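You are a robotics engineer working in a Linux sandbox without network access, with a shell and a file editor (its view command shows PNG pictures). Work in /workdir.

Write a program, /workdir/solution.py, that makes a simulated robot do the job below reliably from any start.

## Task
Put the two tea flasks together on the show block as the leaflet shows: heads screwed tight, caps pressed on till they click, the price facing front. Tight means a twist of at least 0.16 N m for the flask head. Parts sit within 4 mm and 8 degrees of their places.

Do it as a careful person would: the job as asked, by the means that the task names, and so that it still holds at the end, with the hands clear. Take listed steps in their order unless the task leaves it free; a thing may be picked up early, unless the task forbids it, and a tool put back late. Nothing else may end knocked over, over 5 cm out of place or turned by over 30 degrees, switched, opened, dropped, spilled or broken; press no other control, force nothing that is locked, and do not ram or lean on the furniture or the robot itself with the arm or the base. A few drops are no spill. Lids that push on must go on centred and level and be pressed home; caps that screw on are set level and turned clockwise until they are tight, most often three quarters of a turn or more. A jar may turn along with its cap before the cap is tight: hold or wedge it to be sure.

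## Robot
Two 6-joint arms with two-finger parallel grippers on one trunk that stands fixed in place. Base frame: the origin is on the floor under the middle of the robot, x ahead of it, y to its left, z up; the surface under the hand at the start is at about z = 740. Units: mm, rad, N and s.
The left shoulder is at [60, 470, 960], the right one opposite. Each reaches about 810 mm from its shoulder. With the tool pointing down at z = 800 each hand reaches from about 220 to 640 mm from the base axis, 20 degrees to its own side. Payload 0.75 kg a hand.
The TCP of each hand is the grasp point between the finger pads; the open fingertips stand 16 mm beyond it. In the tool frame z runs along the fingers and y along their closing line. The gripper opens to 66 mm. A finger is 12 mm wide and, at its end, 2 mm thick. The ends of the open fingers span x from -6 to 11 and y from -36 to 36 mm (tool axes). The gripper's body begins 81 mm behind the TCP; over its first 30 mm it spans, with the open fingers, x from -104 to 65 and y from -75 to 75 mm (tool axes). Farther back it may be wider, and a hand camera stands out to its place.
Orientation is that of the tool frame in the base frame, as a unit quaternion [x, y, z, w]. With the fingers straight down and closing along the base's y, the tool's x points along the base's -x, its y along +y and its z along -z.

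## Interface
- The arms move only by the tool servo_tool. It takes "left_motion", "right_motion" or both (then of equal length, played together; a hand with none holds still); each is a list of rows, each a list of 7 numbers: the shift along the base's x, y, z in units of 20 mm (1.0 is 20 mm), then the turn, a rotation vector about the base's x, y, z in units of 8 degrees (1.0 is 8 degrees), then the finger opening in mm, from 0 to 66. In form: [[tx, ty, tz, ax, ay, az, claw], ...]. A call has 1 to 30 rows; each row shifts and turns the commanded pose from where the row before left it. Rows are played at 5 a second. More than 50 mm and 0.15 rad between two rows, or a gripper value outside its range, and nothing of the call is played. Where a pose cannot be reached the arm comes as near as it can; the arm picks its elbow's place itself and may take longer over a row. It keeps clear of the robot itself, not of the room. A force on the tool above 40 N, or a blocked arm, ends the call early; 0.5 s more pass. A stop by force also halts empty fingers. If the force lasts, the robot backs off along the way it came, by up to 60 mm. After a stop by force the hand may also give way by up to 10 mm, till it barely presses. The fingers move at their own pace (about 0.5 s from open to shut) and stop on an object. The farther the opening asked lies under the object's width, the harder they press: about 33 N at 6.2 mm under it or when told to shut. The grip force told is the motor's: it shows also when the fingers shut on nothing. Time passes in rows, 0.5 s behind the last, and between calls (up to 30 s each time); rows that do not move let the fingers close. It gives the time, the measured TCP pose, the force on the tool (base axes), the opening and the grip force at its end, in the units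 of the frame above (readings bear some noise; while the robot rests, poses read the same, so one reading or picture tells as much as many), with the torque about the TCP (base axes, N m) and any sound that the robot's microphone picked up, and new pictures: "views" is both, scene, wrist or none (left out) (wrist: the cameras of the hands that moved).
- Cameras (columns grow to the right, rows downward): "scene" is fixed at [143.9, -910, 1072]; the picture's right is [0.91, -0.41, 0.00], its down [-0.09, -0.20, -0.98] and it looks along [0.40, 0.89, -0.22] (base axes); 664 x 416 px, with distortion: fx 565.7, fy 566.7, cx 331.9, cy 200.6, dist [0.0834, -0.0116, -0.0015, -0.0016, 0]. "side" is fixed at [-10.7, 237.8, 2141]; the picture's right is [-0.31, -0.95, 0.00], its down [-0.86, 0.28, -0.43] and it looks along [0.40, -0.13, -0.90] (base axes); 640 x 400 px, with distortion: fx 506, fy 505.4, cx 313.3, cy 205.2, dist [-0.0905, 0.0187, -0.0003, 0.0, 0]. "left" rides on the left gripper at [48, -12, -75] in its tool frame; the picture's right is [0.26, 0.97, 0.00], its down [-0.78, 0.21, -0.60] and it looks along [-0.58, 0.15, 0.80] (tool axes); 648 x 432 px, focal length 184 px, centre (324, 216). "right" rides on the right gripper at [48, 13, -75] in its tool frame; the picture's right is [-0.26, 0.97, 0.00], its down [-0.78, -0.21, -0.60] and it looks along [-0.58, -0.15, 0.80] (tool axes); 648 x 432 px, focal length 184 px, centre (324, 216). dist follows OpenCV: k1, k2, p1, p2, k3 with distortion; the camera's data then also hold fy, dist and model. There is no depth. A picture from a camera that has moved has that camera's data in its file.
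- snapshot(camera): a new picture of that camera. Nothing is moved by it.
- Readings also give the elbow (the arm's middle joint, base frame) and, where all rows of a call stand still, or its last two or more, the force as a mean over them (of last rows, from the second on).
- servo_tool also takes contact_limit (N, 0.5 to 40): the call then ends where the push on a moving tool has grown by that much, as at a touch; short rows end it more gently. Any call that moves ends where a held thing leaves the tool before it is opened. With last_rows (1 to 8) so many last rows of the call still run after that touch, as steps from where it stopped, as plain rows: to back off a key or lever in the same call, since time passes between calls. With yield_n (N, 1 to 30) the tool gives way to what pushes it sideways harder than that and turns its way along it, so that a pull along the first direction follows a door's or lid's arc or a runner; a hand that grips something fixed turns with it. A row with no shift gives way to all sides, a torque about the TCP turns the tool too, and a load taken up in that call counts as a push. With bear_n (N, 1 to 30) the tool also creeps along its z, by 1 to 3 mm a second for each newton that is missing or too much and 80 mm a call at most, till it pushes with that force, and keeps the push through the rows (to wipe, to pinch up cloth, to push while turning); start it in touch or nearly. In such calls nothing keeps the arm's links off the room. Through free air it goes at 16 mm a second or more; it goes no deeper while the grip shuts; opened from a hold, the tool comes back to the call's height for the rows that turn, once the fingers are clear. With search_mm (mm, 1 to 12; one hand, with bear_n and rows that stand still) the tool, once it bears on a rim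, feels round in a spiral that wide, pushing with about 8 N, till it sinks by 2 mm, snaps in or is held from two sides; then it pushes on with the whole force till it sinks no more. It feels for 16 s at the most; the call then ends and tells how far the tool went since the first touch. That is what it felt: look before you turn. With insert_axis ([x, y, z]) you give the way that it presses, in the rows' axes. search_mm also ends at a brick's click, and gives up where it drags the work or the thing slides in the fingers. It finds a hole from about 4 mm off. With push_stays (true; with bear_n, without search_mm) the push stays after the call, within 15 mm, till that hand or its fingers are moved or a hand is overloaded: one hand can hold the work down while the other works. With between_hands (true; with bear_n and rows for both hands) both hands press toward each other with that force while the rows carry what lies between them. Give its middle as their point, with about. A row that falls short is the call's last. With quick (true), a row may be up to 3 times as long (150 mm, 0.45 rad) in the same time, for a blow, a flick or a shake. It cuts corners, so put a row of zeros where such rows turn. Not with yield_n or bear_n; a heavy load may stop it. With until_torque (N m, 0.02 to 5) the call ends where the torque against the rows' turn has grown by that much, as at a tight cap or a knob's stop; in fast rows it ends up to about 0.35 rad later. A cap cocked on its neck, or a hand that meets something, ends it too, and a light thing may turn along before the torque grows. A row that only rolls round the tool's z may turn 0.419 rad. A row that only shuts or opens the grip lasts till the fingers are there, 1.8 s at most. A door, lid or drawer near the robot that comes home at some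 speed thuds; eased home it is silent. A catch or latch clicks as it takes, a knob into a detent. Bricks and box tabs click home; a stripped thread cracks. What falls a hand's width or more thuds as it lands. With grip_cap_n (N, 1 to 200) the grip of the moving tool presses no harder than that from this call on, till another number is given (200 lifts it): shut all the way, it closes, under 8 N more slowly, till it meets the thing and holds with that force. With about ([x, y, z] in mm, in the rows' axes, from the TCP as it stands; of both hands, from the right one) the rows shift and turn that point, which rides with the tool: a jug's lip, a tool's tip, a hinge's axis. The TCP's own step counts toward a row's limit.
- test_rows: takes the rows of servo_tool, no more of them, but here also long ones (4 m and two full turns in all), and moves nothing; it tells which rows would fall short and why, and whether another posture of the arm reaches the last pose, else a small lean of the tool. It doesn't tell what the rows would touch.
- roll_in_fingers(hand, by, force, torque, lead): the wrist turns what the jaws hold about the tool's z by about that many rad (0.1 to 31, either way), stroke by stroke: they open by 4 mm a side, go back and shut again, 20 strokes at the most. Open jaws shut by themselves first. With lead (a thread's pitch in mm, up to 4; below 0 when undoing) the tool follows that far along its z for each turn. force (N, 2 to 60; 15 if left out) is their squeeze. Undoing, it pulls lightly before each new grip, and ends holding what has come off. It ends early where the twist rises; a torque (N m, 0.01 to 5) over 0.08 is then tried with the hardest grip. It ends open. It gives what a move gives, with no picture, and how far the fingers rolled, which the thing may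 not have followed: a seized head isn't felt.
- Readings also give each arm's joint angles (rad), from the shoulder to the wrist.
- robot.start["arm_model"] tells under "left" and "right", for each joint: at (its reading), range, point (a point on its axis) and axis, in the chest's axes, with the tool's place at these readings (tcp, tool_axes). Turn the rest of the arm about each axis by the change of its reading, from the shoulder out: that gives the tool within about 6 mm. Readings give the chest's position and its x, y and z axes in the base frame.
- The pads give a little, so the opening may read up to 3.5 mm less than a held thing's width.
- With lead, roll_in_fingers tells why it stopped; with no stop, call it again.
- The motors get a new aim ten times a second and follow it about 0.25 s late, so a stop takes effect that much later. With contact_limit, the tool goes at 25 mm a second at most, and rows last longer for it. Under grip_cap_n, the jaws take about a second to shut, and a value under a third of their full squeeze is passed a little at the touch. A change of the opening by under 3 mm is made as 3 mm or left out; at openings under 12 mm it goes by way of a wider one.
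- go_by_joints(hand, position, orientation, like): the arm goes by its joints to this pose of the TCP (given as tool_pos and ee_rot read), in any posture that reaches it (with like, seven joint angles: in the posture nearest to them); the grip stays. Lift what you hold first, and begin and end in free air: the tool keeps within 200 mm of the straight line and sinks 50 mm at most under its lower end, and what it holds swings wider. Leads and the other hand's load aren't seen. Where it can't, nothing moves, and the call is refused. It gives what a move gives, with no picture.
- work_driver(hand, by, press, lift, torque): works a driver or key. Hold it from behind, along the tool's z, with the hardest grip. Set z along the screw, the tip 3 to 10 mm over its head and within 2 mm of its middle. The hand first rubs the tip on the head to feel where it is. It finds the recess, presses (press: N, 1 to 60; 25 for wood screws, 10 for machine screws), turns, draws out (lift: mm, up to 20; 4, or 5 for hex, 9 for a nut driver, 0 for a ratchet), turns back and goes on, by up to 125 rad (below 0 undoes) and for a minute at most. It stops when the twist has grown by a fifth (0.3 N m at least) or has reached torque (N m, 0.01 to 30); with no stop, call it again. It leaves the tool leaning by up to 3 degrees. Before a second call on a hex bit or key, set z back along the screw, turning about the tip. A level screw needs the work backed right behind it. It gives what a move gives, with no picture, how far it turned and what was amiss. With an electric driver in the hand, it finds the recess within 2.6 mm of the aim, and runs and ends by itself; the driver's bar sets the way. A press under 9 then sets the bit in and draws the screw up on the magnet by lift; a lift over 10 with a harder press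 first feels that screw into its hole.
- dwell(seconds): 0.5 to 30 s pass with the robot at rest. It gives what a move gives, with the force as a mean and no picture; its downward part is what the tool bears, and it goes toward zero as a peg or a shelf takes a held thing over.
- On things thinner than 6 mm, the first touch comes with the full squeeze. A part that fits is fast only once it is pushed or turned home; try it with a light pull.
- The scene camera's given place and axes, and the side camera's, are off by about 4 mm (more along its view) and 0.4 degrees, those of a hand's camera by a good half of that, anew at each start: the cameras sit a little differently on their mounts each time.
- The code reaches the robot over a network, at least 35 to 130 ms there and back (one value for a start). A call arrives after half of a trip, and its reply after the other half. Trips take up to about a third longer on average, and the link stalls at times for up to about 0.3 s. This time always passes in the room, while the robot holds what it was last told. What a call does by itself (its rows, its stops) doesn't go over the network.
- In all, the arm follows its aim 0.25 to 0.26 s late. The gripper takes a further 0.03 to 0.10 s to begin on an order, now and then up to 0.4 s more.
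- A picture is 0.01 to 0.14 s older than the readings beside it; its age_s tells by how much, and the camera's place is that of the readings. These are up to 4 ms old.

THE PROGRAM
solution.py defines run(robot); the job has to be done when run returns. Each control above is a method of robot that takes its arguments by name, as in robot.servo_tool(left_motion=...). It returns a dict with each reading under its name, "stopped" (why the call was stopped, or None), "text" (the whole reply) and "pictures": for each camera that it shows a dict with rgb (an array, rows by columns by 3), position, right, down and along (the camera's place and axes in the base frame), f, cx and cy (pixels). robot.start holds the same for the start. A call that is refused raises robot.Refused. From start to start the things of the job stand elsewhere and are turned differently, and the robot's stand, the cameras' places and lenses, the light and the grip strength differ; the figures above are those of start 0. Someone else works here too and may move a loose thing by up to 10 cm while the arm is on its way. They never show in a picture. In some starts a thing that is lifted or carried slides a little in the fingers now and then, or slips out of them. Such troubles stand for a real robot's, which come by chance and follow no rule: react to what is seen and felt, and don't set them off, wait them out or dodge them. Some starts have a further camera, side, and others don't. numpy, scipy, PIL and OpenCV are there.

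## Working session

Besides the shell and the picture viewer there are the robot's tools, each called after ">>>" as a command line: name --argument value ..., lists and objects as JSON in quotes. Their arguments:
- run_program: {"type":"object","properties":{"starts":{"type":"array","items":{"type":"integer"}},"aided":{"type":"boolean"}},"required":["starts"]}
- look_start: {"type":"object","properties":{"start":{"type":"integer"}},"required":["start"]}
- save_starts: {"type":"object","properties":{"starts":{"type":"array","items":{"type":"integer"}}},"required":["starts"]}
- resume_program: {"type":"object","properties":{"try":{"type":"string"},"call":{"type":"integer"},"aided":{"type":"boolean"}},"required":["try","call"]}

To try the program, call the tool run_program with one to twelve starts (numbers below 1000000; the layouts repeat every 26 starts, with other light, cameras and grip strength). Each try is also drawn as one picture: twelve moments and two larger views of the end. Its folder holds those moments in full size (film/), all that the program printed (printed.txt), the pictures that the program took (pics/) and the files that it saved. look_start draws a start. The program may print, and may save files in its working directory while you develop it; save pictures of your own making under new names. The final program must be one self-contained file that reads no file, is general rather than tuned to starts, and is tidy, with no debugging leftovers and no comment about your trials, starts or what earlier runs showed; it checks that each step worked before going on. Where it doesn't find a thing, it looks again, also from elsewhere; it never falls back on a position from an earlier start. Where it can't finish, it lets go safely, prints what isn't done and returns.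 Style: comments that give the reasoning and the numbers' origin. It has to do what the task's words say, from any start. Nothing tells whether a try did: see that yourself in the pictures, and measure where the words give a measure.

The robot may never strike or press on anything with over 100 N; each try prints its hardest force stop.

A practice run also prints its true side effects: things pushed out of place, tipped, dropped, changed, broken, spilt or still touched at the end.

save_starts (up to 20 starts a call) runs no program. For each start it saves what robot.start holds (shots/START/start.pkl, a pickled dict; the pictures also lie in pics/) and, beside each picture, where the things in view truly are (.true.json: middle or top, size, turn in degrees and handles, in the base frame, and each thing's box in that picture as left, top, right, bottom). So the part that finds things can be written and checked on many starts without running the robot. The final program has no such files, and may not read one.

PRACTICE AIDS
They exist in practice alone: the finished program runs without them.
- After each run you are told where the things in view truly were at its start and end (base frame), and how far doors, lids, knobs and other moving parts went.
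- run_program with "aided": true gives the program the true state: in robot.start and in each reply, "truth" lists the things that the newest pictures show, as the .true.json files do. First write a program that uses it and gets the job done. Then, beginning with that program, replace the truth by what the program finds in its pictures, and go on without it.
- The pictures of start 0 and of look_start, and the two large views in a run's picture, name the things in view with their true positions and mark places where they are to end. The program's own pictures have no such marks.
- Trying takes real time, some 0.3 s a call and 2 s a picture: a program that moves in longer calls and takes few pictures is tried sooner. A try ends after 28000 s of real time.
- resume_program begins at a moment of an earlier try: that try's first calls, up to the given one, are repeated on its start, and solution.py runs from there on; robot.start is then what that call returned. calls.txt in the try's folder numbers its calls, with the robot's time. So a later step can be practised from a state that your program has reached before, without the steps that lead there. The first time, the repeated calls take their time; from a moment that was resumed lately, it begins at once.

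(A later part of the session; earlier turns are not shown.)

```bash
cd /workdir; ls; wc -c src/*.py; cat src/h_job.py
```

```text
pics
runs
shots
solution.py
src
src_bak_027
src_bak_028
src_bak_030
src_bak_031
src_bak_032
src_bak_036
src_bak_037
start0
tmp
  2020 src/a_geom.py
 16172 src/b_vision.py
  6626 src/c_kit.py
 19288 src/d_arm.py
 10233 src/e_find.py
 14219 src/f_room.py
 12792 src/g_hands.py
 24396 src/h_job.py
105746 total


# ----------------------------------------------------------------------------
# The job.
# ----------------------------------------------------------------------------
FINGERTIPS = np.array([9.0, 0.0, 16.0])     # the corner of the shut fingers that touches first when they lean
TURNING_HEIGHT = {FLASK: 130.5, HEAD: 14.0}     # of the pads; on a flask they take the neck, above the ring
TURNING_WIDTH = {FLASK: 39.0, HEAD: HEAD.width}
HIDDEN = 55 * DEG                           # a loop this near to pointing away from the camera is behind its flask


class Job(Hands):
    def mate(self, part):
        return self.parts.get((STACK[part.kind][0], part.side))

    def goal(self, part):
        """Where the part belongs, by where its mate stands now. Loops point straight outward."""
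        mate, height = self.mate(part), STACK[part.kind][1] - part.sunk
        foot = mate.T[:3, 3] if mate else self.seat(part)
        return pose(foot + height * EZ, self.block[:3, :3]) @ spin(part.side * np.pi / 2)

    # -- putting a part in its place -------------------------------------------

    def find(self, part):
        """Look for a part whose whereabouts are not known; one that was offered up may be in its place."""
        pictures = []
        for picture in self.tour(part.side or 1):
            pictures.append(picture)
            if part.offered:
                part.T = self.goal(part)
                self.seated(part, picture)
            if part.T is not None or self.spot(part, pictures[-4:], FOUND):
                return
        if not self.spot(part, pictures, LIKELY):
            part.not_at = []
            raise Trouble(f'the {part.name} is nowhere to be seen')

    def check_placed(self, arm, part, picture=None):
        """Sharpen the pose of a part in its place. Where the picture does not bear it out, the other hand's
        camera has a look; that has a free view, so it can ask for a good fit."""
        if picture and self.confirm(part, picture):
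            return
        other = self.arms[-arm.side]
        there = self.confirm(part, self.inspect(other, part.middle), FOUND)
        self.park(other)
        if not there:
            for lost in [part] + [p for p in self.parts.values() if p.offered and self.mate(p) is part]:
                lost.T, lost.placed, lost.finished = None, False, False
            raise Trouble(f'the {part.name} is not in its place')

    def fetch(self, part):
        """Take the part so that it can go to its place, or else move it to where it can be taken so."""
        goal = self.goal(part)
        own = min(self.arms.values(), key=lambda arm: np.linalg.norm(arm.base()[:3, 3] - goal[:3, 3]))
        arms = [own, self.arms[-own.side]]
        for arm in arms[:1] if part.side else arms:
            plan = self.plan(self.use(arm.side), part, goal)
            if plan:
                self.pick(arm, part, plan)
                return

        def detours():
            start = part.T
            for arm in arms:
                for rest in self.rests(part, [own, arm]):
                    plan = self.plan(arm, part, rest)
                    part.T = rest
                    onward = plan and self.plan(own, part, goal)
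                    part.T = start
                    if onward:
                        yield 1 / (plan[0] + onward[0]), (arm, plan, rest)

        _, detour = best_of(itertools.islice(detours(), 12), 1 / 6)
        if detour is None:
            picture = self.inspect(self.use(1 if part.middle[1] > 0 else -1), part.middle)
            if not self.confirm(part, picture, 0.55):   # something else may have been taken for it
                self.lose(part, picture)
            raise Trouble(f'the {part.name} cannot be taken where it lies')
        arm, plan, rest = detour
        if self.pick(self.use(arm.side), part, plan) and not self.set_down(arm, rest):
            self.put_aside(arm)

    def line_up(self, arm, offset):
        """Bring the held part to that offset from its place, by sight of it and its mate; gives the tool's pose."""
        part, mate = arm.held, self.mate(arm.held)
        for k in range(4):
            picture = self.look(arm)
            self.check_held(arm, picture)
            if mate:
                self.check_placed(arm, mate, picture)
            elif picture.support < 0.5:         # the board and the block do not both fit
                self.watch_block(arm, picture)
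            T, foot = self.goal(part) @ offset @ inv(arm.in_hand), arm.in_hand[:3, 3]
            if k == 0:
                arm.glide(T, step=5)
            elif arm.near(T, foot, 0.9):
                break
            else:
                arm.settle(T, foot, 0.7)
        return arm.tool()

    def lower(self, arm, lined_up, height, wiggle=0):
        """Lower the held part to that height over its place; gives the height at which it is then seen.
        The joints are so soft that a part which lands on a rim presses with a few newtons only."""
        def over(tool):
            return apply(tool, arm.in_hand[:3, 3])[2] - self.goal(arm.held)[2, 3]

        T = shifted(lined_up, (height - over(lined_up)) * EZ)
        arm.glide(T, step=3, free=False)
        if wiggle:
            arm.play(arm.sure(arm.follow([shifted(T, by) for by in circle(wiggle, 0, 12)] + [T] * 2)), free=False)
        self.check_held(arm, self.look(arm))
        return over(arm.tool())

    def back_out(self, arm, spun):
        """Draw the held part out of its place, levelling it first: cocked, it would take its mate along."""
        part, goal = arm.held, self.goal(arm.held) @ spun
        height = (arm.tool() @ arm.in_hand - goal)[2, 3]
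        arm.play(arm.line(shifted(goal, height * EZ) @ inv(arm.in_hand), 3) or [arm.q], free=False)
        self.lift(arm, shifted(arm.tool(), (STACK[part.kind][2] + 18 - height) * EZ))
        if self.mate(part):
            self.check_placed(arm, self.mate(part))

    def onto_mate(self, arm, spun):
        """Lower a part the first 8 mm, then all the way; True if it got there. If it lands on a rim, it is
        tried again a little nearer or farther, since a camera errs most along its view."""
        part, depth, forward = arm.held, STACK[arm.held.kind][2], np.cross(arm.tool()[:3, 1], EZ)
        # The fingers on a strainer's rim meet the neck; once half way in, it slides the rest by itself.
        stages = [(depth - 8, max(depth - 8, 0) + 3), (2.5, 20) if part.kind is STRAINER else (-1.5, 3)][:1 + (depth > 8)]
        # A head that is let go cocked can spring off; the other parts right themselves.
        askew = (4 if part.kind in (HEAD, CAP) else 15) * DEG
        for ahead in (0, -1.5, 1.5):
            aside = self.goal(part)[:3, :3].T @ forward * ahead
            lined_up = self.line_up(arm, shifted(spun, (depth + 6) * EZ + aside))
            if all(any(self.lower(arm, lined_up, height, wiggle) < enough for wiggle in (0, 1.5, 2.5))
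                   for height, enough in stages) and lean(arm.tool() @ arm.in_hand) < askew:
                return True
            self.back_out(arm, spun)
        return False

    def into_slot(self, arm):
        """Lower the sign between its slot's sloping lips. Held, it jams there at a degree of twist; let go, it
        slides home. From the top of a lip it would fall over, so it has to be seen well below their ridge."""
        depth = STACK[SIGN][2]
        for across in (-0.7, -1.5, 0.3, -2.3, 1.2):     # the hand drifts a little outward as it sinks
            lined_up = self.line_up(arm, pose((across, 0, depth + 6)))
            if self.lower(arm, lined_up, depth - 7) < depth - 1.8:
                return True
            arm.glide(shifted(lined_up, 12 * EZ))
        return False

    def insert(self, arm):
        """Put the held part in its place, and see that it sits."""
        part = arm.held
        spun = self.hover(arm, self.goal(part), STACK[part.kind][2] + 25)
        if spun is None:
            return self.put_aside(arm)
        part.offered = True
        if not (self.into_slot(arm) if part.kind is SIGN else self.onto_mate(arm, spun)):
            raise Trouble(f'the {part.name} does not go in')
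        self.release(arm)
        part.T = self.goal(part) @ spun
        if self.seated(part, self.look(arm)):
            return
        # A head that is on its thread would bring the flask along if it were taken up again, so make sure.
        part.T = self.goal(part) @ spun if part.T is None else part.T
        picture = self.inspect(arm, part.middle)
        if self.mate(part):
            self.check_placed(arm, self.mate(part), picture)
        if not self.seated(part, picture):
            raise Trouble(f'the {part.name} does not sit right')

    def seated(self, part, picture):
        """Whether the part is level and down on its mate, which centres it; if not, it is to be taken up again."""
        goal = self.goal(part)
        free = freedom((1.5, 1.5, 1.5), (2, 2, 0 if part.kind.round else 4))
        score, T = best_of(sightings_near(part, [picture], self.things(part), free, 4))
        # A bare neck passes for a strainer with scores up to 0.5; for the other parts its colour is wrong.
        off = T[:3, 3] - goal[:3, 3] if score > (0.57 if part.kind is STRAINER else 0.5) else None
        leeway = (7.5 if part.kind is SIGN else 5) * DEG    # the sign leans by up to 5 degrees in its slot
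        sits = off is not None and np.hypot(*off[:2]) < 5.5 and abs(off[2]) < 3 and lean(T) < leeway
        part.T = levelled(T, goal[2, 3]) if sits else None if off is None else T
        part.placed, part.finished = sits, sits and part.kind not in (RING, HEAD, CAP)
        return sits

    # -- turning ---------------------------------------------------------------

    def turning_stance(self, arm, part, span, reach):
        """(tilt, middle azimuth, span, postures) for strokes about the part's axis. Friction in a stretched
        arm reads as force and would trip the 40 N stop, so a wrist that is to press keeps within less reach."""
        foot, options = pose(part.T[:3, 3]), []
        ahead = heading(foot[:3, 3] - arm.base()[:3, 3])
        for tilt, aside, share in itertools.product(range(35, 81, 5), (0, -12, 12, -24, 24), (1, 0.7, 0.45)):
            poses = [foot @ grasp(TURNING_HEIGHT[part.kind], ahead + aside * DEG + a * share * span, tilt * DEG)
                     for a in np.linspace(0.5, -0.5, 9)]
            for path in filter(None, (arm.follow(poses, q) for q in arm.solve(poses[0]))):
                cost = max(strain(q, reach) + arm.dislike(q) for q in path) + 6 * (1 - share) + abs(aside) / 24
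                options.append((cost, (tilt * DEG, ahead + aside * DEG, share * span, path)))
        for _, stance in sorted(options, key=lambda option: option[0]):
            if self.clearance(arm, stance[3][::2], OPEN, cap=5) > 1.5:
                return stance
        raise Trouble(f'the {arm.name} hand cannot turn the {part.name}')

    def reach_round(self, arm, part, T, q):
        """Bring the open hand to the pose T at the part: round its axis if it is there already."""
        arm.opening = OPEN
        near = np.linalg.norm(apply(arm.tool(), PAD) - apply(T, PAD)) < 15
        path = arm.line(T, 20) if near else None
        if path and np.abs(path[-1] - q).max() < 0.5:
            arm.play(path)
        else:
            self.withdraw(arm, part)
            self.travel(arm, arm.sure(arm.solve(clear_of(part, T), q)))
            before = part.T
            self.check_placed(arm, part, self.look(arm))
            T = shifted(T, part.T[:3, 3] - before[:3, 3])
            arm.settle(clear_of(part, T), within=2)
            arm.glide(T)
        arm.settle(T, within=1.5)

    def stroke(self, arm, part, stance, angle, press):
        """Grip, turn clockwise by that angle while pressing down, and let go; gives the turn made."""
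        tilt, middle, span, path = stance
        foot = part.T[:3, 3]
        self.reach_round(arm, part, pose(foot) @ grasp(TURNING_HEIGHT[part.kind], middle + angle / 2, tilt),
                         path[round((1 - angle / span) * 4)])
        arm.grip(0, 30)
        if arm.gap < TURNING_WIDTH[part.kind] - 7:
            raise Trouble(f'the fingers shut without the {part.name}')
        start, foot = arm.tool(), part.T[:3, 3]
        # The flask has play on the block; a small shift with each stroke works it to the middle of its seat.
        centring = (self.seat(part) - foot).clip(-0.7, 0.7) * [1, 1, 0]
        end = shifted(turned(start, -angle * EZ, foot), centring)
        if press:
            arm.play([arm.q] * (2 + press // 5), -press * EZ, free=False)
        arm.glide(end, step=16, push=-press * EZ, free=False)
        if press:
            arm.play([arm.sure(arm.solve(end, arm.q))] * 3, free=False)
        arm.grip(OPEN)
        return -twist(arm.tool(), start)[5]

    def turn(self, arm, part, stance, angle, press):
        """Turn the part clockwise in even strokes, and draw back; gives the turn made."""
        span, made = stance[2], 0
        for strokes_left in range(int(abs(angle) / span + 0.95) or 1, 0, -1):
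            step = self.stroke(arm, part, stance, np.clip((angle - made) / strokes_left, -span, span), press)
            made += step
            if press:
                part.sink_to(min(part.sunk + PITCH * step / (2 * np.pi), HEAD_TRAVEL))
            self.check_placed(arm, part, self.look(arm))
        self.withdraw(arm, part)
        return made

    def see_loop(self, ring, picture):
        """Measure where the ring's loop points. If it is not seen it is behind the flask, and is taken to be
        at the clockwise end of that stretch, so that no turn overshoots."""
        head = self.parts[HEAD, ring.side]
        self.confirm(head if head.placed else self.mate(ring), picture)
        score, T = by_loop(ring.at(self.goal(ring)), [picture], self.things(ring))
        ring.T = pose(T[:3, 3]) @ spin(heading(T[:3, 0]) if score > 0.35 else heading(T[:3, 3] - picture.eye) - HIDDEN)
        return score > 0.35

    def loop_error(self, ring):
        """How far the loop has to turn clockwise to point outward."""
        return wrap(heading(ring.T[:3, 0]) - heading(self.goal(ring)[:3, 0]))

    def point_loop(self, arm, ring):
        """Turn the flask, and the ring with it, till the loop points outward: by the neck while that is bare,
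        else by the head, and then hardly backward, so as not to undo it."""
        head, stance, seen = self.parts[HEAD, ring.side], None, True
        handle, back = (head, 12 * DEG) if head.placed else (self.mate(ring), np.pi)
        for _ in range(7):
            if seen and abs(self.loop_error(ring)) < 3.5 * DEG:
                return
            stance = stance or self.turning_stance(arm, handle, 60 * DEG, 572)
            self.turn(arm, handle, stance, (self.loop_error(ring) + back) % (2 * np.pi) - back, 0)
            seen = self.see_loop(ring, self.inspect(arm, ring.middle))
        raise Trouble(f'the {ring.name} does not follow its flask')

    def depth_seen(self, head, picture):
        """How far the head is seen to have sunk on its flask, to about a millimetre; 0 if it is not made out."""
        score, T = best_of(sightings_near(head, [picture], self.things(head), freedom(2, (0.3, 0.3, 0)), 3))
        return max(self.mate(head).T[2, 3] + STACK[HEAD][1] - T[2, 3], 0) if score > 0.35 else 0

    def screw(self, arm, head):
        """Screw the head tight, then go on turning, flask and all, till the loop points outward again.

        The other hand cannot reach this seat to hold the flask, so the turning hand wedges it down.
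        The flask then slips on its boot at about 0.055 N m + 8.8 mm times the press: 14 N hold it
        while the head runs down, and a loop that follows the hand under 20 N or more shows that the
        head has borne over 0.23 N m.
        """
        ring, mark = self.parts[RING, head.side], None
        wide, narrow = self.turning_stance(arm, head, 60 * DEG, 555), self.turning_stance(arm, head, 26 * DEG, 548)
        for attempt in range(10):
            if head.tight:
                return self.point_loop(arm, ring)
            if mark is None:                    # run the head down, or bring the loop round into sight
                turn = self.turn(arm, head, wide, 2 * np.pi * max((HEAD_TRAVEL - head.sunk) / PITCH, 1 / 3), 14)
            else:                               # after a setback, keep farther from the force stop
                turn = self.turn(arm, head, narrow, 52 * DEG, max(24 - 2 * len(arm.shunned), 20))
            picture = self.inspect(arm, ring.middle)
            seen = self.see_loop(ring, picture)
            if not head.threaded:               # a head that is stuck cocked would take its flask along too
                depth = self.depth_seen(head, picture)
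                head.threaded = depth > HEAD_TRAVEL - 2
                if not head.threaded:
                    head.sink_to(depth)
                    if attempt < 2:
                        continue
                    head.placed = False
                    raise Trouble(f'the thread of the {head.name} has not taken')
            loop = heading(ring.T[:3, 0])
            # Over two strokes, a share of 0.68 means that the flask followed all through the second.
            head.tight = seen and mark is not None and wrap(mark - loop) > 0.68 * turn > 20 * DEG
            in_sight_for = (loop - heading(ring.middle - picture.eye) - HIDDEN) % (2 * np.pi)
            mark = loop if seen and in_sight_for > 55 * DEG else None
        raise Trouble(f'the {head.name} does not get tight')

    # -- pressing --------------------------------------------------------------

    def click(self, arm, cap):
        """Press the cap's middle with the shut fingertips, harder and harder, till it is heard to click."""
        if cap.sunk:
            return
        ahead = heading(cap.T[:3, 3] - arm.base()[:3, 3])

        def touch(azimuth, tilt, over):
            return pose(cap.T[:3, 3]) @ grasp(CAP.height + over, azimuth, tilt, FINGERTIPS)

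        def clicked():
            return 'snap' in arm.heard or 'click' in arm.heard

        stances = [(strain(q, 548) + arm.dislike(q) + tilt / 20, ahead + aside * DEG, tilt * DEG, q)
                   for tilt in range(30, 71, 5) for aside in (0, -15, 15, -30, 30)
                   for q in arm.solve(touch(ahead + aside * DEG, tilt * DEG, 0))]
        _, azimuth, tilt, q = arm.sure(min(stances, key=lambda stance: stance[0], default=None))
        arm.opening = OPEN
        self.travel(arm, arm.sure(arm.solve(touch(azimuth, tilt, 22), q)))
        self.check_placed(arm, cap, self.look(arm))
        arm.grip(0, 30)
        # The 40 N stop acts a quarter of a second late, so a brisk push gets some 20 N further.
        for forces, rows in ((range(12, 41, 4), 2), ([48], 5), ([62], 5)):
            arm.glide(touch(azimuth, tilt, 4))
            arm.settle(touch(azimuth, tilt, 4), FINGERTIPS, 0.8)
            arm.heard = ''
            with contextlib.suppress(Stopped):
                arm.glide(touch(azimuth, tilt, -1), step=3, free=False)
                q = arm.q
                for force in forces:
                    if not clicked():
                        arm.play([q] * rows, -force * EZ, free=False)
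                arm.play([q] * 4, free=False)
            if clicked():
                cap.sink_to(CAP_TRAVEL)
            arm.glide(touch(azimuth, tilt, 22))
            if cap.sunk:
                return arm.grip(OPEN)
        raise Trouble(f'the {cap.name} does not click')

    # -- the whole of it -------------------------------------------------------

    def advance(self, part):
        holder = next((arm for arm in self.arms.values() if arm.held), None)
        # After some setbacks a fresh grip may do better, but the sign cannot stand by itself meanwhile.
        if holder and (holder.held is not part or part.setbacks > 2 and part.kind is not SIGN):
            self.put_aside(holder)
        elif holder:
            self.insert(holder)
        elif part.T is None:
            self.find(part)
        elif not part.placed:
            if part.kind is SIGN:               # its slot has little play, so the block is measured anew
                self.inspect(self.use(1), self.goal(part)[:3, 3])
            self.fetch(part)
        else:
            {RING: self.point_loop, HEAD: self.screw, CAP: self.click}[part.kind](self.use(part.side), part)
            part.finished = True

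    def review(self):
        """Look the finished display over; True if the later work has left the earlier as it was."""
        for side in (1, -1):
            arm, ring = self.use(side), self.parts[RING, side]
            picture = self.inspect(arm, ring.middle)
            ring.finished = self.see_loop(ring, picture) and abs(self.loop_error(ring)) < 5.5 * DEG
            for key in ((CAP, side), (SIGN, 0)):
                self.check_placed(arm, self.parts[key], picture)
        self.park(arm)
        return not self.undone()

    def undone(self):
        return [part for part in self.parts.values() if not part.finished]

    def recover(self):
        """Get the hands into free air after a setback, and forget the place of what has left the fingers."""
        for arm in self.arms.values():
            arm.shunned.append(arm.q)
            if arm.held and not self.holds(arm):
                arm.held.T, arm.held = None, None
            if arm.held:
                arm.held.setbacks += 1
                if self.clearance(arm, [arm.q], arm.gap, apply(arm.in_hand, arm.held.kind.skin)) < 10:
                    self.lift(arm, shifted(arm.tool(), (STACK[arm.held.kind][2] + 12) * EZ))
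                arm.jump(arm.order)
            elif not self.parked(arm):
                arm.grip(OPEN)
                self.lift(arm, backed(arm.tool(), 45))
                self.park(arm)

    def work(self):
        """Do the parts in the leaflet's order. A part takes three steps at most when all goes well."""
        upset, steps = False, collections.Counter()
        while True:
            part = next(iter(self.undone()), None)
            steps[part] += 1
            if steps[part] > 20:
                raise Trouble(f'the {part.name if part else "last look"} failed again and again')
            try:
                if upset:
                    self.recover()
                if part:
                    self.advance(part)
                elif self.review():
                    return
                upset = False
            except Trouble as trouble:
                print(f'Trying again: {trouble}.')
                upset = True
            if part and part.finished:
                for arm in self.arms.values():
                    arm.shunned = []

    def let_go(self):
        """Set down what is held and get the hands clear, as far as that can be done."""
        with contextlib.suppress(Trouble):
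            self.recover()
        for arm in self.arms.values():
            with contextlib.suppress(Trouble):
                if arm.held:
                    self.put_aside(arm)
                self.park(arm)


def overviews(robot):
    """Pictures that may show the whole kit: those of the start, then new ones."""
    cameras = [name for name in ('scene', 'side', 'left', 'right') if name in robot.start['pictures']]
    yield from (robot.start['pictures'][name] for name in cameras)
    yield from (robot.snapshot(camera=name)['pictures'][name] for name in cameras)


def begin(robot):
    """A job whose arms are calibrated on the kit; None if the kit is not found."""
    for overview in overviews(robot):
        try:
            job = Job(robot, locate_kit(Picture(overview)))
            job.survey()
            return job
        except Trouble as trouble:
            print(f'Looking again: {trouble}.')
    return None


def run(robot):
    job = begin(robot)
    if job is None:
        print('Nothing is done: the kit was not found.')
        return
    try:
        job.work()
        print('Done: both flasks and the price sign stand on the show block.')
    except Exception as trouble:                # whatever ends the work, the hands have to let go
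        job.let_go()
        print(f'Given up: {trouble}. Not done: {", ".join(part.name for part in job.undone()) or "that look"}.')
```

```bash
cd /workdir; cat src/g_hands.py; cat tmp/ed.py; cat solution.py
```

```text
# ----------------------------------------------------------------------------
# Taking a part and setting it down.
# ----------------------------------------------------------------------------
ALL_ROUND = np.arange(-180, 180, 10) * DEG


def grasp(height, azimuth, tilt, point=PAD):
    """The tool's pose in a part's frame, with the pads on either side of its axis."""
    R = tool_axes(azimuth, tilt)
    return pose(height * EZ - R @ point, R)


def grasps(part):
    """The ways to hold a part. A round one is spun to suit instead; the fingers must miss a ring's loop."""
    azimuths = {RING: [a for a in ALL_ROUND if abs(np.sin(a)) < 0.8], SIGN: [0, np.pi]}.get(part.kind, [0])
    holds, tilts = [(part.kind.grip_height, PAD)], range(0, 76, 5)
    if part.kind is RING and part.T[2, 3] < BOARD_TOP + 4:
        holds = [(2.5, PAD + (4, 0, 8))]    # off its stand it is too low for all but the fingertips
    elif lean(part.T) > 45 * DEG:
        tilts = range(0, 176, 3)
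        if part.kind is STRAINER:       # its rim may lie out of reach, and its foot just within that of the pads' ends
            holds += [(15, PAD), (9, PAD + (1.5, 0, 4))]
    return [grasp(height, azimuth, tilt * DEG, point) for height, point in holds for azimuth in azimuths for tilt in tilts]


def opening_for(part, tool):
    """The opening that leaves 9 mm on either side of the part where the pads are."""
    height = apply(inv(part.T) @ tool, PAD)[2]
    widths = [2 * outer for _, outer, low, high in part.shape.tubes if low - 12 < height < high + 12]
    return min(OPEN, max(widths, default=part.kind.width) + 18)


def backed(tool, by):
    """The tool drawn up by that much, and back, which spares reach."""
    way = EZ - tool[:3, 2]
    return shifted(tool, by * way / way[2])


def clear_of(part, tool, over=26):
    """The tool backed off till its pads are that high over the part; the fingertips hang 9 mm lower."""
    return backed(tool, max(apply(part.T, part.kind.skin)[:, 2].max() - apply(tool, PAD)[2], 4) + over)


class Hands(Room):
    # -- planning --------------------------------------------------------------

    @staticmethod
    def stances(arm, part, T, G, setting):
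        """(cost, the part's pose, posture) for the grasp G on the part at T, cheapest first."""
        found = []
        for angle in ALL_ROUND if part.kind.round or setting and part.kind is RING else [0]:
            spun = T @ spin(angle)
            _, slope, upward = (spun @ G)[2, :3]
            if abs(slope) < 0.3 and upward < -0.2:              # the fingers close level, and come from above
                # A ring that arrives turned wrongly can be put right, but that takes more work.
                cost = 30 * slope ** 2 + (3 + abs(angle) if part.kind is RING and abs(angle) > DEG else 0)
                cost += 3.5 * max(upward + np.cos(40 * DEG), 0)     # a flat hand's camera sees little of the board
                found += [(cost + strain(q) + arm.dislike(q), spun, q) for q in arm.solve(spun @ G)]
        return sorted(found, key=lambda stance: stance[0])

    def crowding(self, arm, part, T, q):
        """The cost of what stands round the open hand at this posture and on its ways in; None if it hits."""
        there, tool = part.at(T), arm.tool(q)
        opening = opening_for(there, tool)
        ways = [arm.line(end, 25, q) for end in (clear_of(there, tool), shifted(tool, (STACK[part.kind][2] + 25) * EZ))]
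        if any(way is None for way in ways):
            return None
        room = self.clearance(arm, [q] + ways[0] + ways[1], opening, but=[part], cap=10)
        hand = apply(tool, np.vstack([finger_skin(round(opening)), PALM_SKIN]))
        fits = arm.held or there.distance(hand, 5).min() > 1
        return (1 - room / 10) ** 2 * 3 if room > 1 and fits else None

    def best_stance(self, arm, part, stances):
        best = None
        for cost, T, q in stances:          # a part that lies may have rolled to the very end of the reach
            if best and cost >= best[0] or cost > (14 if lean(T) < 45 * DEG else 35):
                break
            crowding = self.crowding(arm, part, T, q)
            if crowding is not None and (best is None or cost + crowding < best[0]):
                best = cost + crowding, T, q
        return best

    def plan(self, arm, part, goal):
        """(cost, grasp, the part's pose, posture) to take the part so that it can be set at goal, or None."""
        options = []
        for G in grasps(part):
            taking = self.stances(arm, part, part.T, G, False)
            setting = taking and self.stances(arm, part, goal, G, True)
            if setting:
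                options.append((taking[0][0] + setting[0][0], G, taking, setting))
        best = None
        for least, G, taking, setting in sorted(options, key=lambda option: option[0]):
            if best and least >= best[0]:
                break
            taking = self.best_stance(arm, part, taking)
            setting = taking and self.best_stance(arm, part, setting)
            if setting and (best is None or taking[0] + setting[0] < best[0]):
                best = taking[0] + setting[0], G, *taking[1:]
        return best

    def free_places(self, part, arms):
        """A few roomy, level places within easy reach of these arms."""
        xy = GRID[::5, ::5].reshape(-1, 2)
        xy = xy[(np.abs(beyond(xy, BOARD_X, BOARD_Y).max(1)) > 40) & (beyond(xy, BLOCK_X, BLOCK_Y).max(1) > 45)
                & (np.abs(xy[:, 1]) < BOARD_Y[1])]
        points = np.c_[xy, floor_under(xy) + 5]
        room = np.min([body.distance(points, 100) for body in self.things(part)], 0)
        cost = (100 - room) / 15 + np.max([np.abs(np.linalg.norm(xy - a.base()[:2, 3], axis=1) - 460) for a in arms], 0) / 30
        cost += np.maximum(beyond(xy, BOARD_X, BOARD_Y).max(1), 0) / 50
        for _ in range(3):
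            place = xy[cost.argmin()]
            cost[np.linalg.norm(xy - place, axis=1) < 70] = np.inf
            yield place

    def rests(self, part, arms):
        """Poses in which a part can be put aside: standing if that can be done, else lying."""
        places = list(self.free_places(part, arms))
        for poses, xy in itertools.product(attitudes(part.kind), places):
            for attitude in poses[::2]:
                yield pose(np.r_[xy, floor_under(xy)]) @ attitude

    # -- the part in the fingers -----------------------------------------------

    def check_held(self, arm, picture):
        """Measure how the part sits in the fingers: it can slide and swivel between the pads."""
        part, tool = arm.held, arm.tool()
        if not self.holds(arm):
            raise Trouble(f'the {part.name} is not in the fingers')
        others, pad = self.things(part), apply(tool, PAD)
        free, forward = freedom((2, 0.6, 2), (1, 3, 1), tool[:3, :3]), np.cross(tool[:3, 1], EZ)
        centred = shifted(part.T, (pad - part.middle) @ tool[:3, 1] * tool[:3, 1])
        downs = (0, -5, 5, -10, -16) + ((-22, -28, -35) if part.kind is FLASK else ())
        slides = sorted(itertools.product(downs, (0, -5, 5), (0, -8, 8, -18, 18)),
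                        key=lambda s: np.linalg.norm(np.multiply(s, (0.5, 1.2, 0.5))))
        guesses = (shifted(turned(centred, swivel * DEG * tool[:3, 1], pad), down * EZ + ahead * forward)
                   for down, ahead, swivel in slides)
        sightings = (judge(part.at(T), [picture], others, free, pad, outlines_first)
                     for T in guesses for outlines_first in (False, True))

        def worth(score, T):
            """Threads and holes offer false edges, so a slide has to earn its place, and end between the pads."""
            x, y, z = apply(inv(T), pad)
            gripped = np.hypot(x, y) < 12 and -7 < z < part.kind.height + 9
            return gripped * score - 0.008 * min(np.linalg.norm((T - centred)[:3, 3]), 10), T

        sightings = itertools.starmap(worth, sightings)
        score, T = best_of(itertools.islice(sightings, 10), 0.66)
        if score < 0.55:
            score, T = best_of(itertools.chain([(score, T)], sightings), 0.55)
        if score < 0.42:
            raise Trouble(f'the {part.name} sits oddly in the fingers')
        arm.in_hand = inv(tool) @ T

    @staticmethod
    def holds(arm):
        """Fingers that are told to shut stay apart only on a thing."""
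        return arm.opening == 0 and arm.gap > 0.6 * arm.held.kind.width

    # -- taking and setting ----------------------------------------------------

    def pick(self, arm, part, plan):
        """Take the part, looking thrice on the way in; False if it has moved, and must be planned for anew."""
        _, G, part.T, q = plan

        def stays():
            planned, picture = part.T, self.look(arm)
            if not self.confirm(part, picture):
                self.lose(part, picture)
            if part.T is not None and np.linalg.norm(twist(part.T, planned) * np.repeat([1, 80], 3)) < 12:
                return True
            self.withdraw(arm, part.at(planned))
            return False

        arm.opening = opening_for(part, part.T @ G)
        self.travel(arm, arm.sure(arm.solve(clear_of(part, part.T @ G), q)))
        if not stays():
            return False
        arm.glide(clear_of(part, part.T @ G, 15), step=4)
        if not stays():
            return False
        arm.settle(clear_of(part, part.T @ G, 15), within=1.2)
        if part.kind is SIGN:                   # the open fingers clear its edges by 4 mm only
            arm.dip(backed(part.T @ G, 4))
        else:
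            arm.glide(backed(part.T @ G, 4), step=6)
        if not stays():
            return False
        arm.glide(part.T @ G, step=3)
        arm.settle(part.T @ G, within=1.3)
        arm.grip(0, part.kind.grip_force)
        arm.held, arm.in_hand, part.not_at = part, inv(arm.tool()) @ part.T, []
        if not self.holds(arm):
            raise Trouble(f'the fingers shut without the {part.name}')
        part.unplace()
        # A part that lies is drawn toward the robot as it rises, or a slip could let it roll out of reach.
        rise = max(25, STACK[part.kind][2] + 12)
        self.lift(arm, backed(arm.tool(), rise) if lean(part.T) > 45 * DEG else shifted(arm.tool(), rise * EZ))
        self.check_held(arm, self.look(arm))
        return True

    def lose(self, part, picture):
        """The part is not where it was. It may have been moved a little way, so search this picture first."""
        place = part.middle[:2]
        if not self.spot(part, [picture], FOUND, np.linalg.norm(GRID - place, axis=2) < 130):
            part.not_at.append(place)

    def release(self, arm):
        part, arm.held = arm.held, None
        part.T = arm.tool() @ arm.in_hand
        arm.grip(opening_for(part, arm.tool()))
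        self.withdraw(arm, part)

    def withdraw(self, arm, part):
        if self.clearance(arm, [arm.q], arm.opening) < 20 or part.distance(apply(arm.tool(), [PAD]), 60)[0] < 25:
            self.lift(arm, clear_of(part, arm.tool()))

    @staticmethod
    def lift(arm, T):
        """Go up to the pose T; where the reach runs out, swing up about the shoulder instead."""
        angle = (T[2, 3] - arm.tool()[2, 3]) / np.linalg.norm((T - arm.base())[:2, 3])
        arm.play(arm.line(T) or swing(arm.q, arm.q - angle * np.eye(6)[1], 8))

    def hover(self, arm, goal, height):
        """Bring the held part to that height over goal; gives how it is to be spun there, None if it cannot be."""
        stance = self.best_stance(arm, arm.held, self.stances(arm, arm.held, goal, inv(arm.in_hand), True))
        if stance is None:
            return None
        _, T, q = stance
        self.travel(arm, arm.sure(arm.solve(shifted(T, height * EZ) @ inv(arm.in_hand), q)))
        return inv(goal) @ T

    def set_down(self, arm, rest):
        """Put the held part on a free place; False if the way it is held does not allow that pose."""
        for fall in (0, 4, 9):                  # fingers that reach lower than the part have to let it fall a little
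            spun = self.hover(arm, shifted(rest, fall * EZ), 25)
            if spun is not None:
                break
        else:
            return False
        try:
            self.check_held(arm, self.look(arm))
        except Trouble:
            if not self.holds(arm):
                raise
        arm.glide(shifted(rest @ spun, (fall - 1.5) * EZ) @ inv(arm.in_hand), step=4, free=False)
        part = arm.held
        self.release(arm)
        part.T = rest @ spun
        part.unplace()
        return True

    def put_aside(self, arm):
        if not any(self.set_down(arm, rest) for rest in self.rests(arm.held, [arm])):
            raise Trouble(f'there is no place for the {arm.held.name}')
def sub(f,old,new):
    s=open(f).read(); assert s.count(old)>=1,(f,old); open(f,'w').write(s.replace(old,new))
def between(f,a,b,new):
    s=open(f).read(); i=s.index(a); j=s.index(b,i) if b else len(s); open(f,'w').write(s[:i]+new+s[j:])
A,B,C,D,E,F,G,H=['/workdir/src/'+n+'.py' for n in('a_geom','b_vision','c_kit','d_arm','e_find','f_room','g_hands','h_job')]
exec(open('/workdir/tmp/harness.py').read())
# stress: every part is put aside once, and backed out of its place once
_ins=Job.insert;ASIDE=set();OUT=set()
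def insert(s,arm):
    p=arm.held
    if p.kind is not SIGN and p.name not in ASIDE: ASIDE.add(p.name);say('TEST aside');return s.put_aside(arm)
    return _ins(s,arm)
Job.insert=insert
_om=Job.onto_mate
def onto_mate(s,arm,spun):
    r=_om(s,arm,spun);p=arm.held
    if r and p.name not in OUT: OUT.add(p.name);say('TEST back out');s.back_out(arm,spun);return _om(s,arm,spun)
    return r
Job.onto_mate=onto_mate
run=guarded(whole)
```

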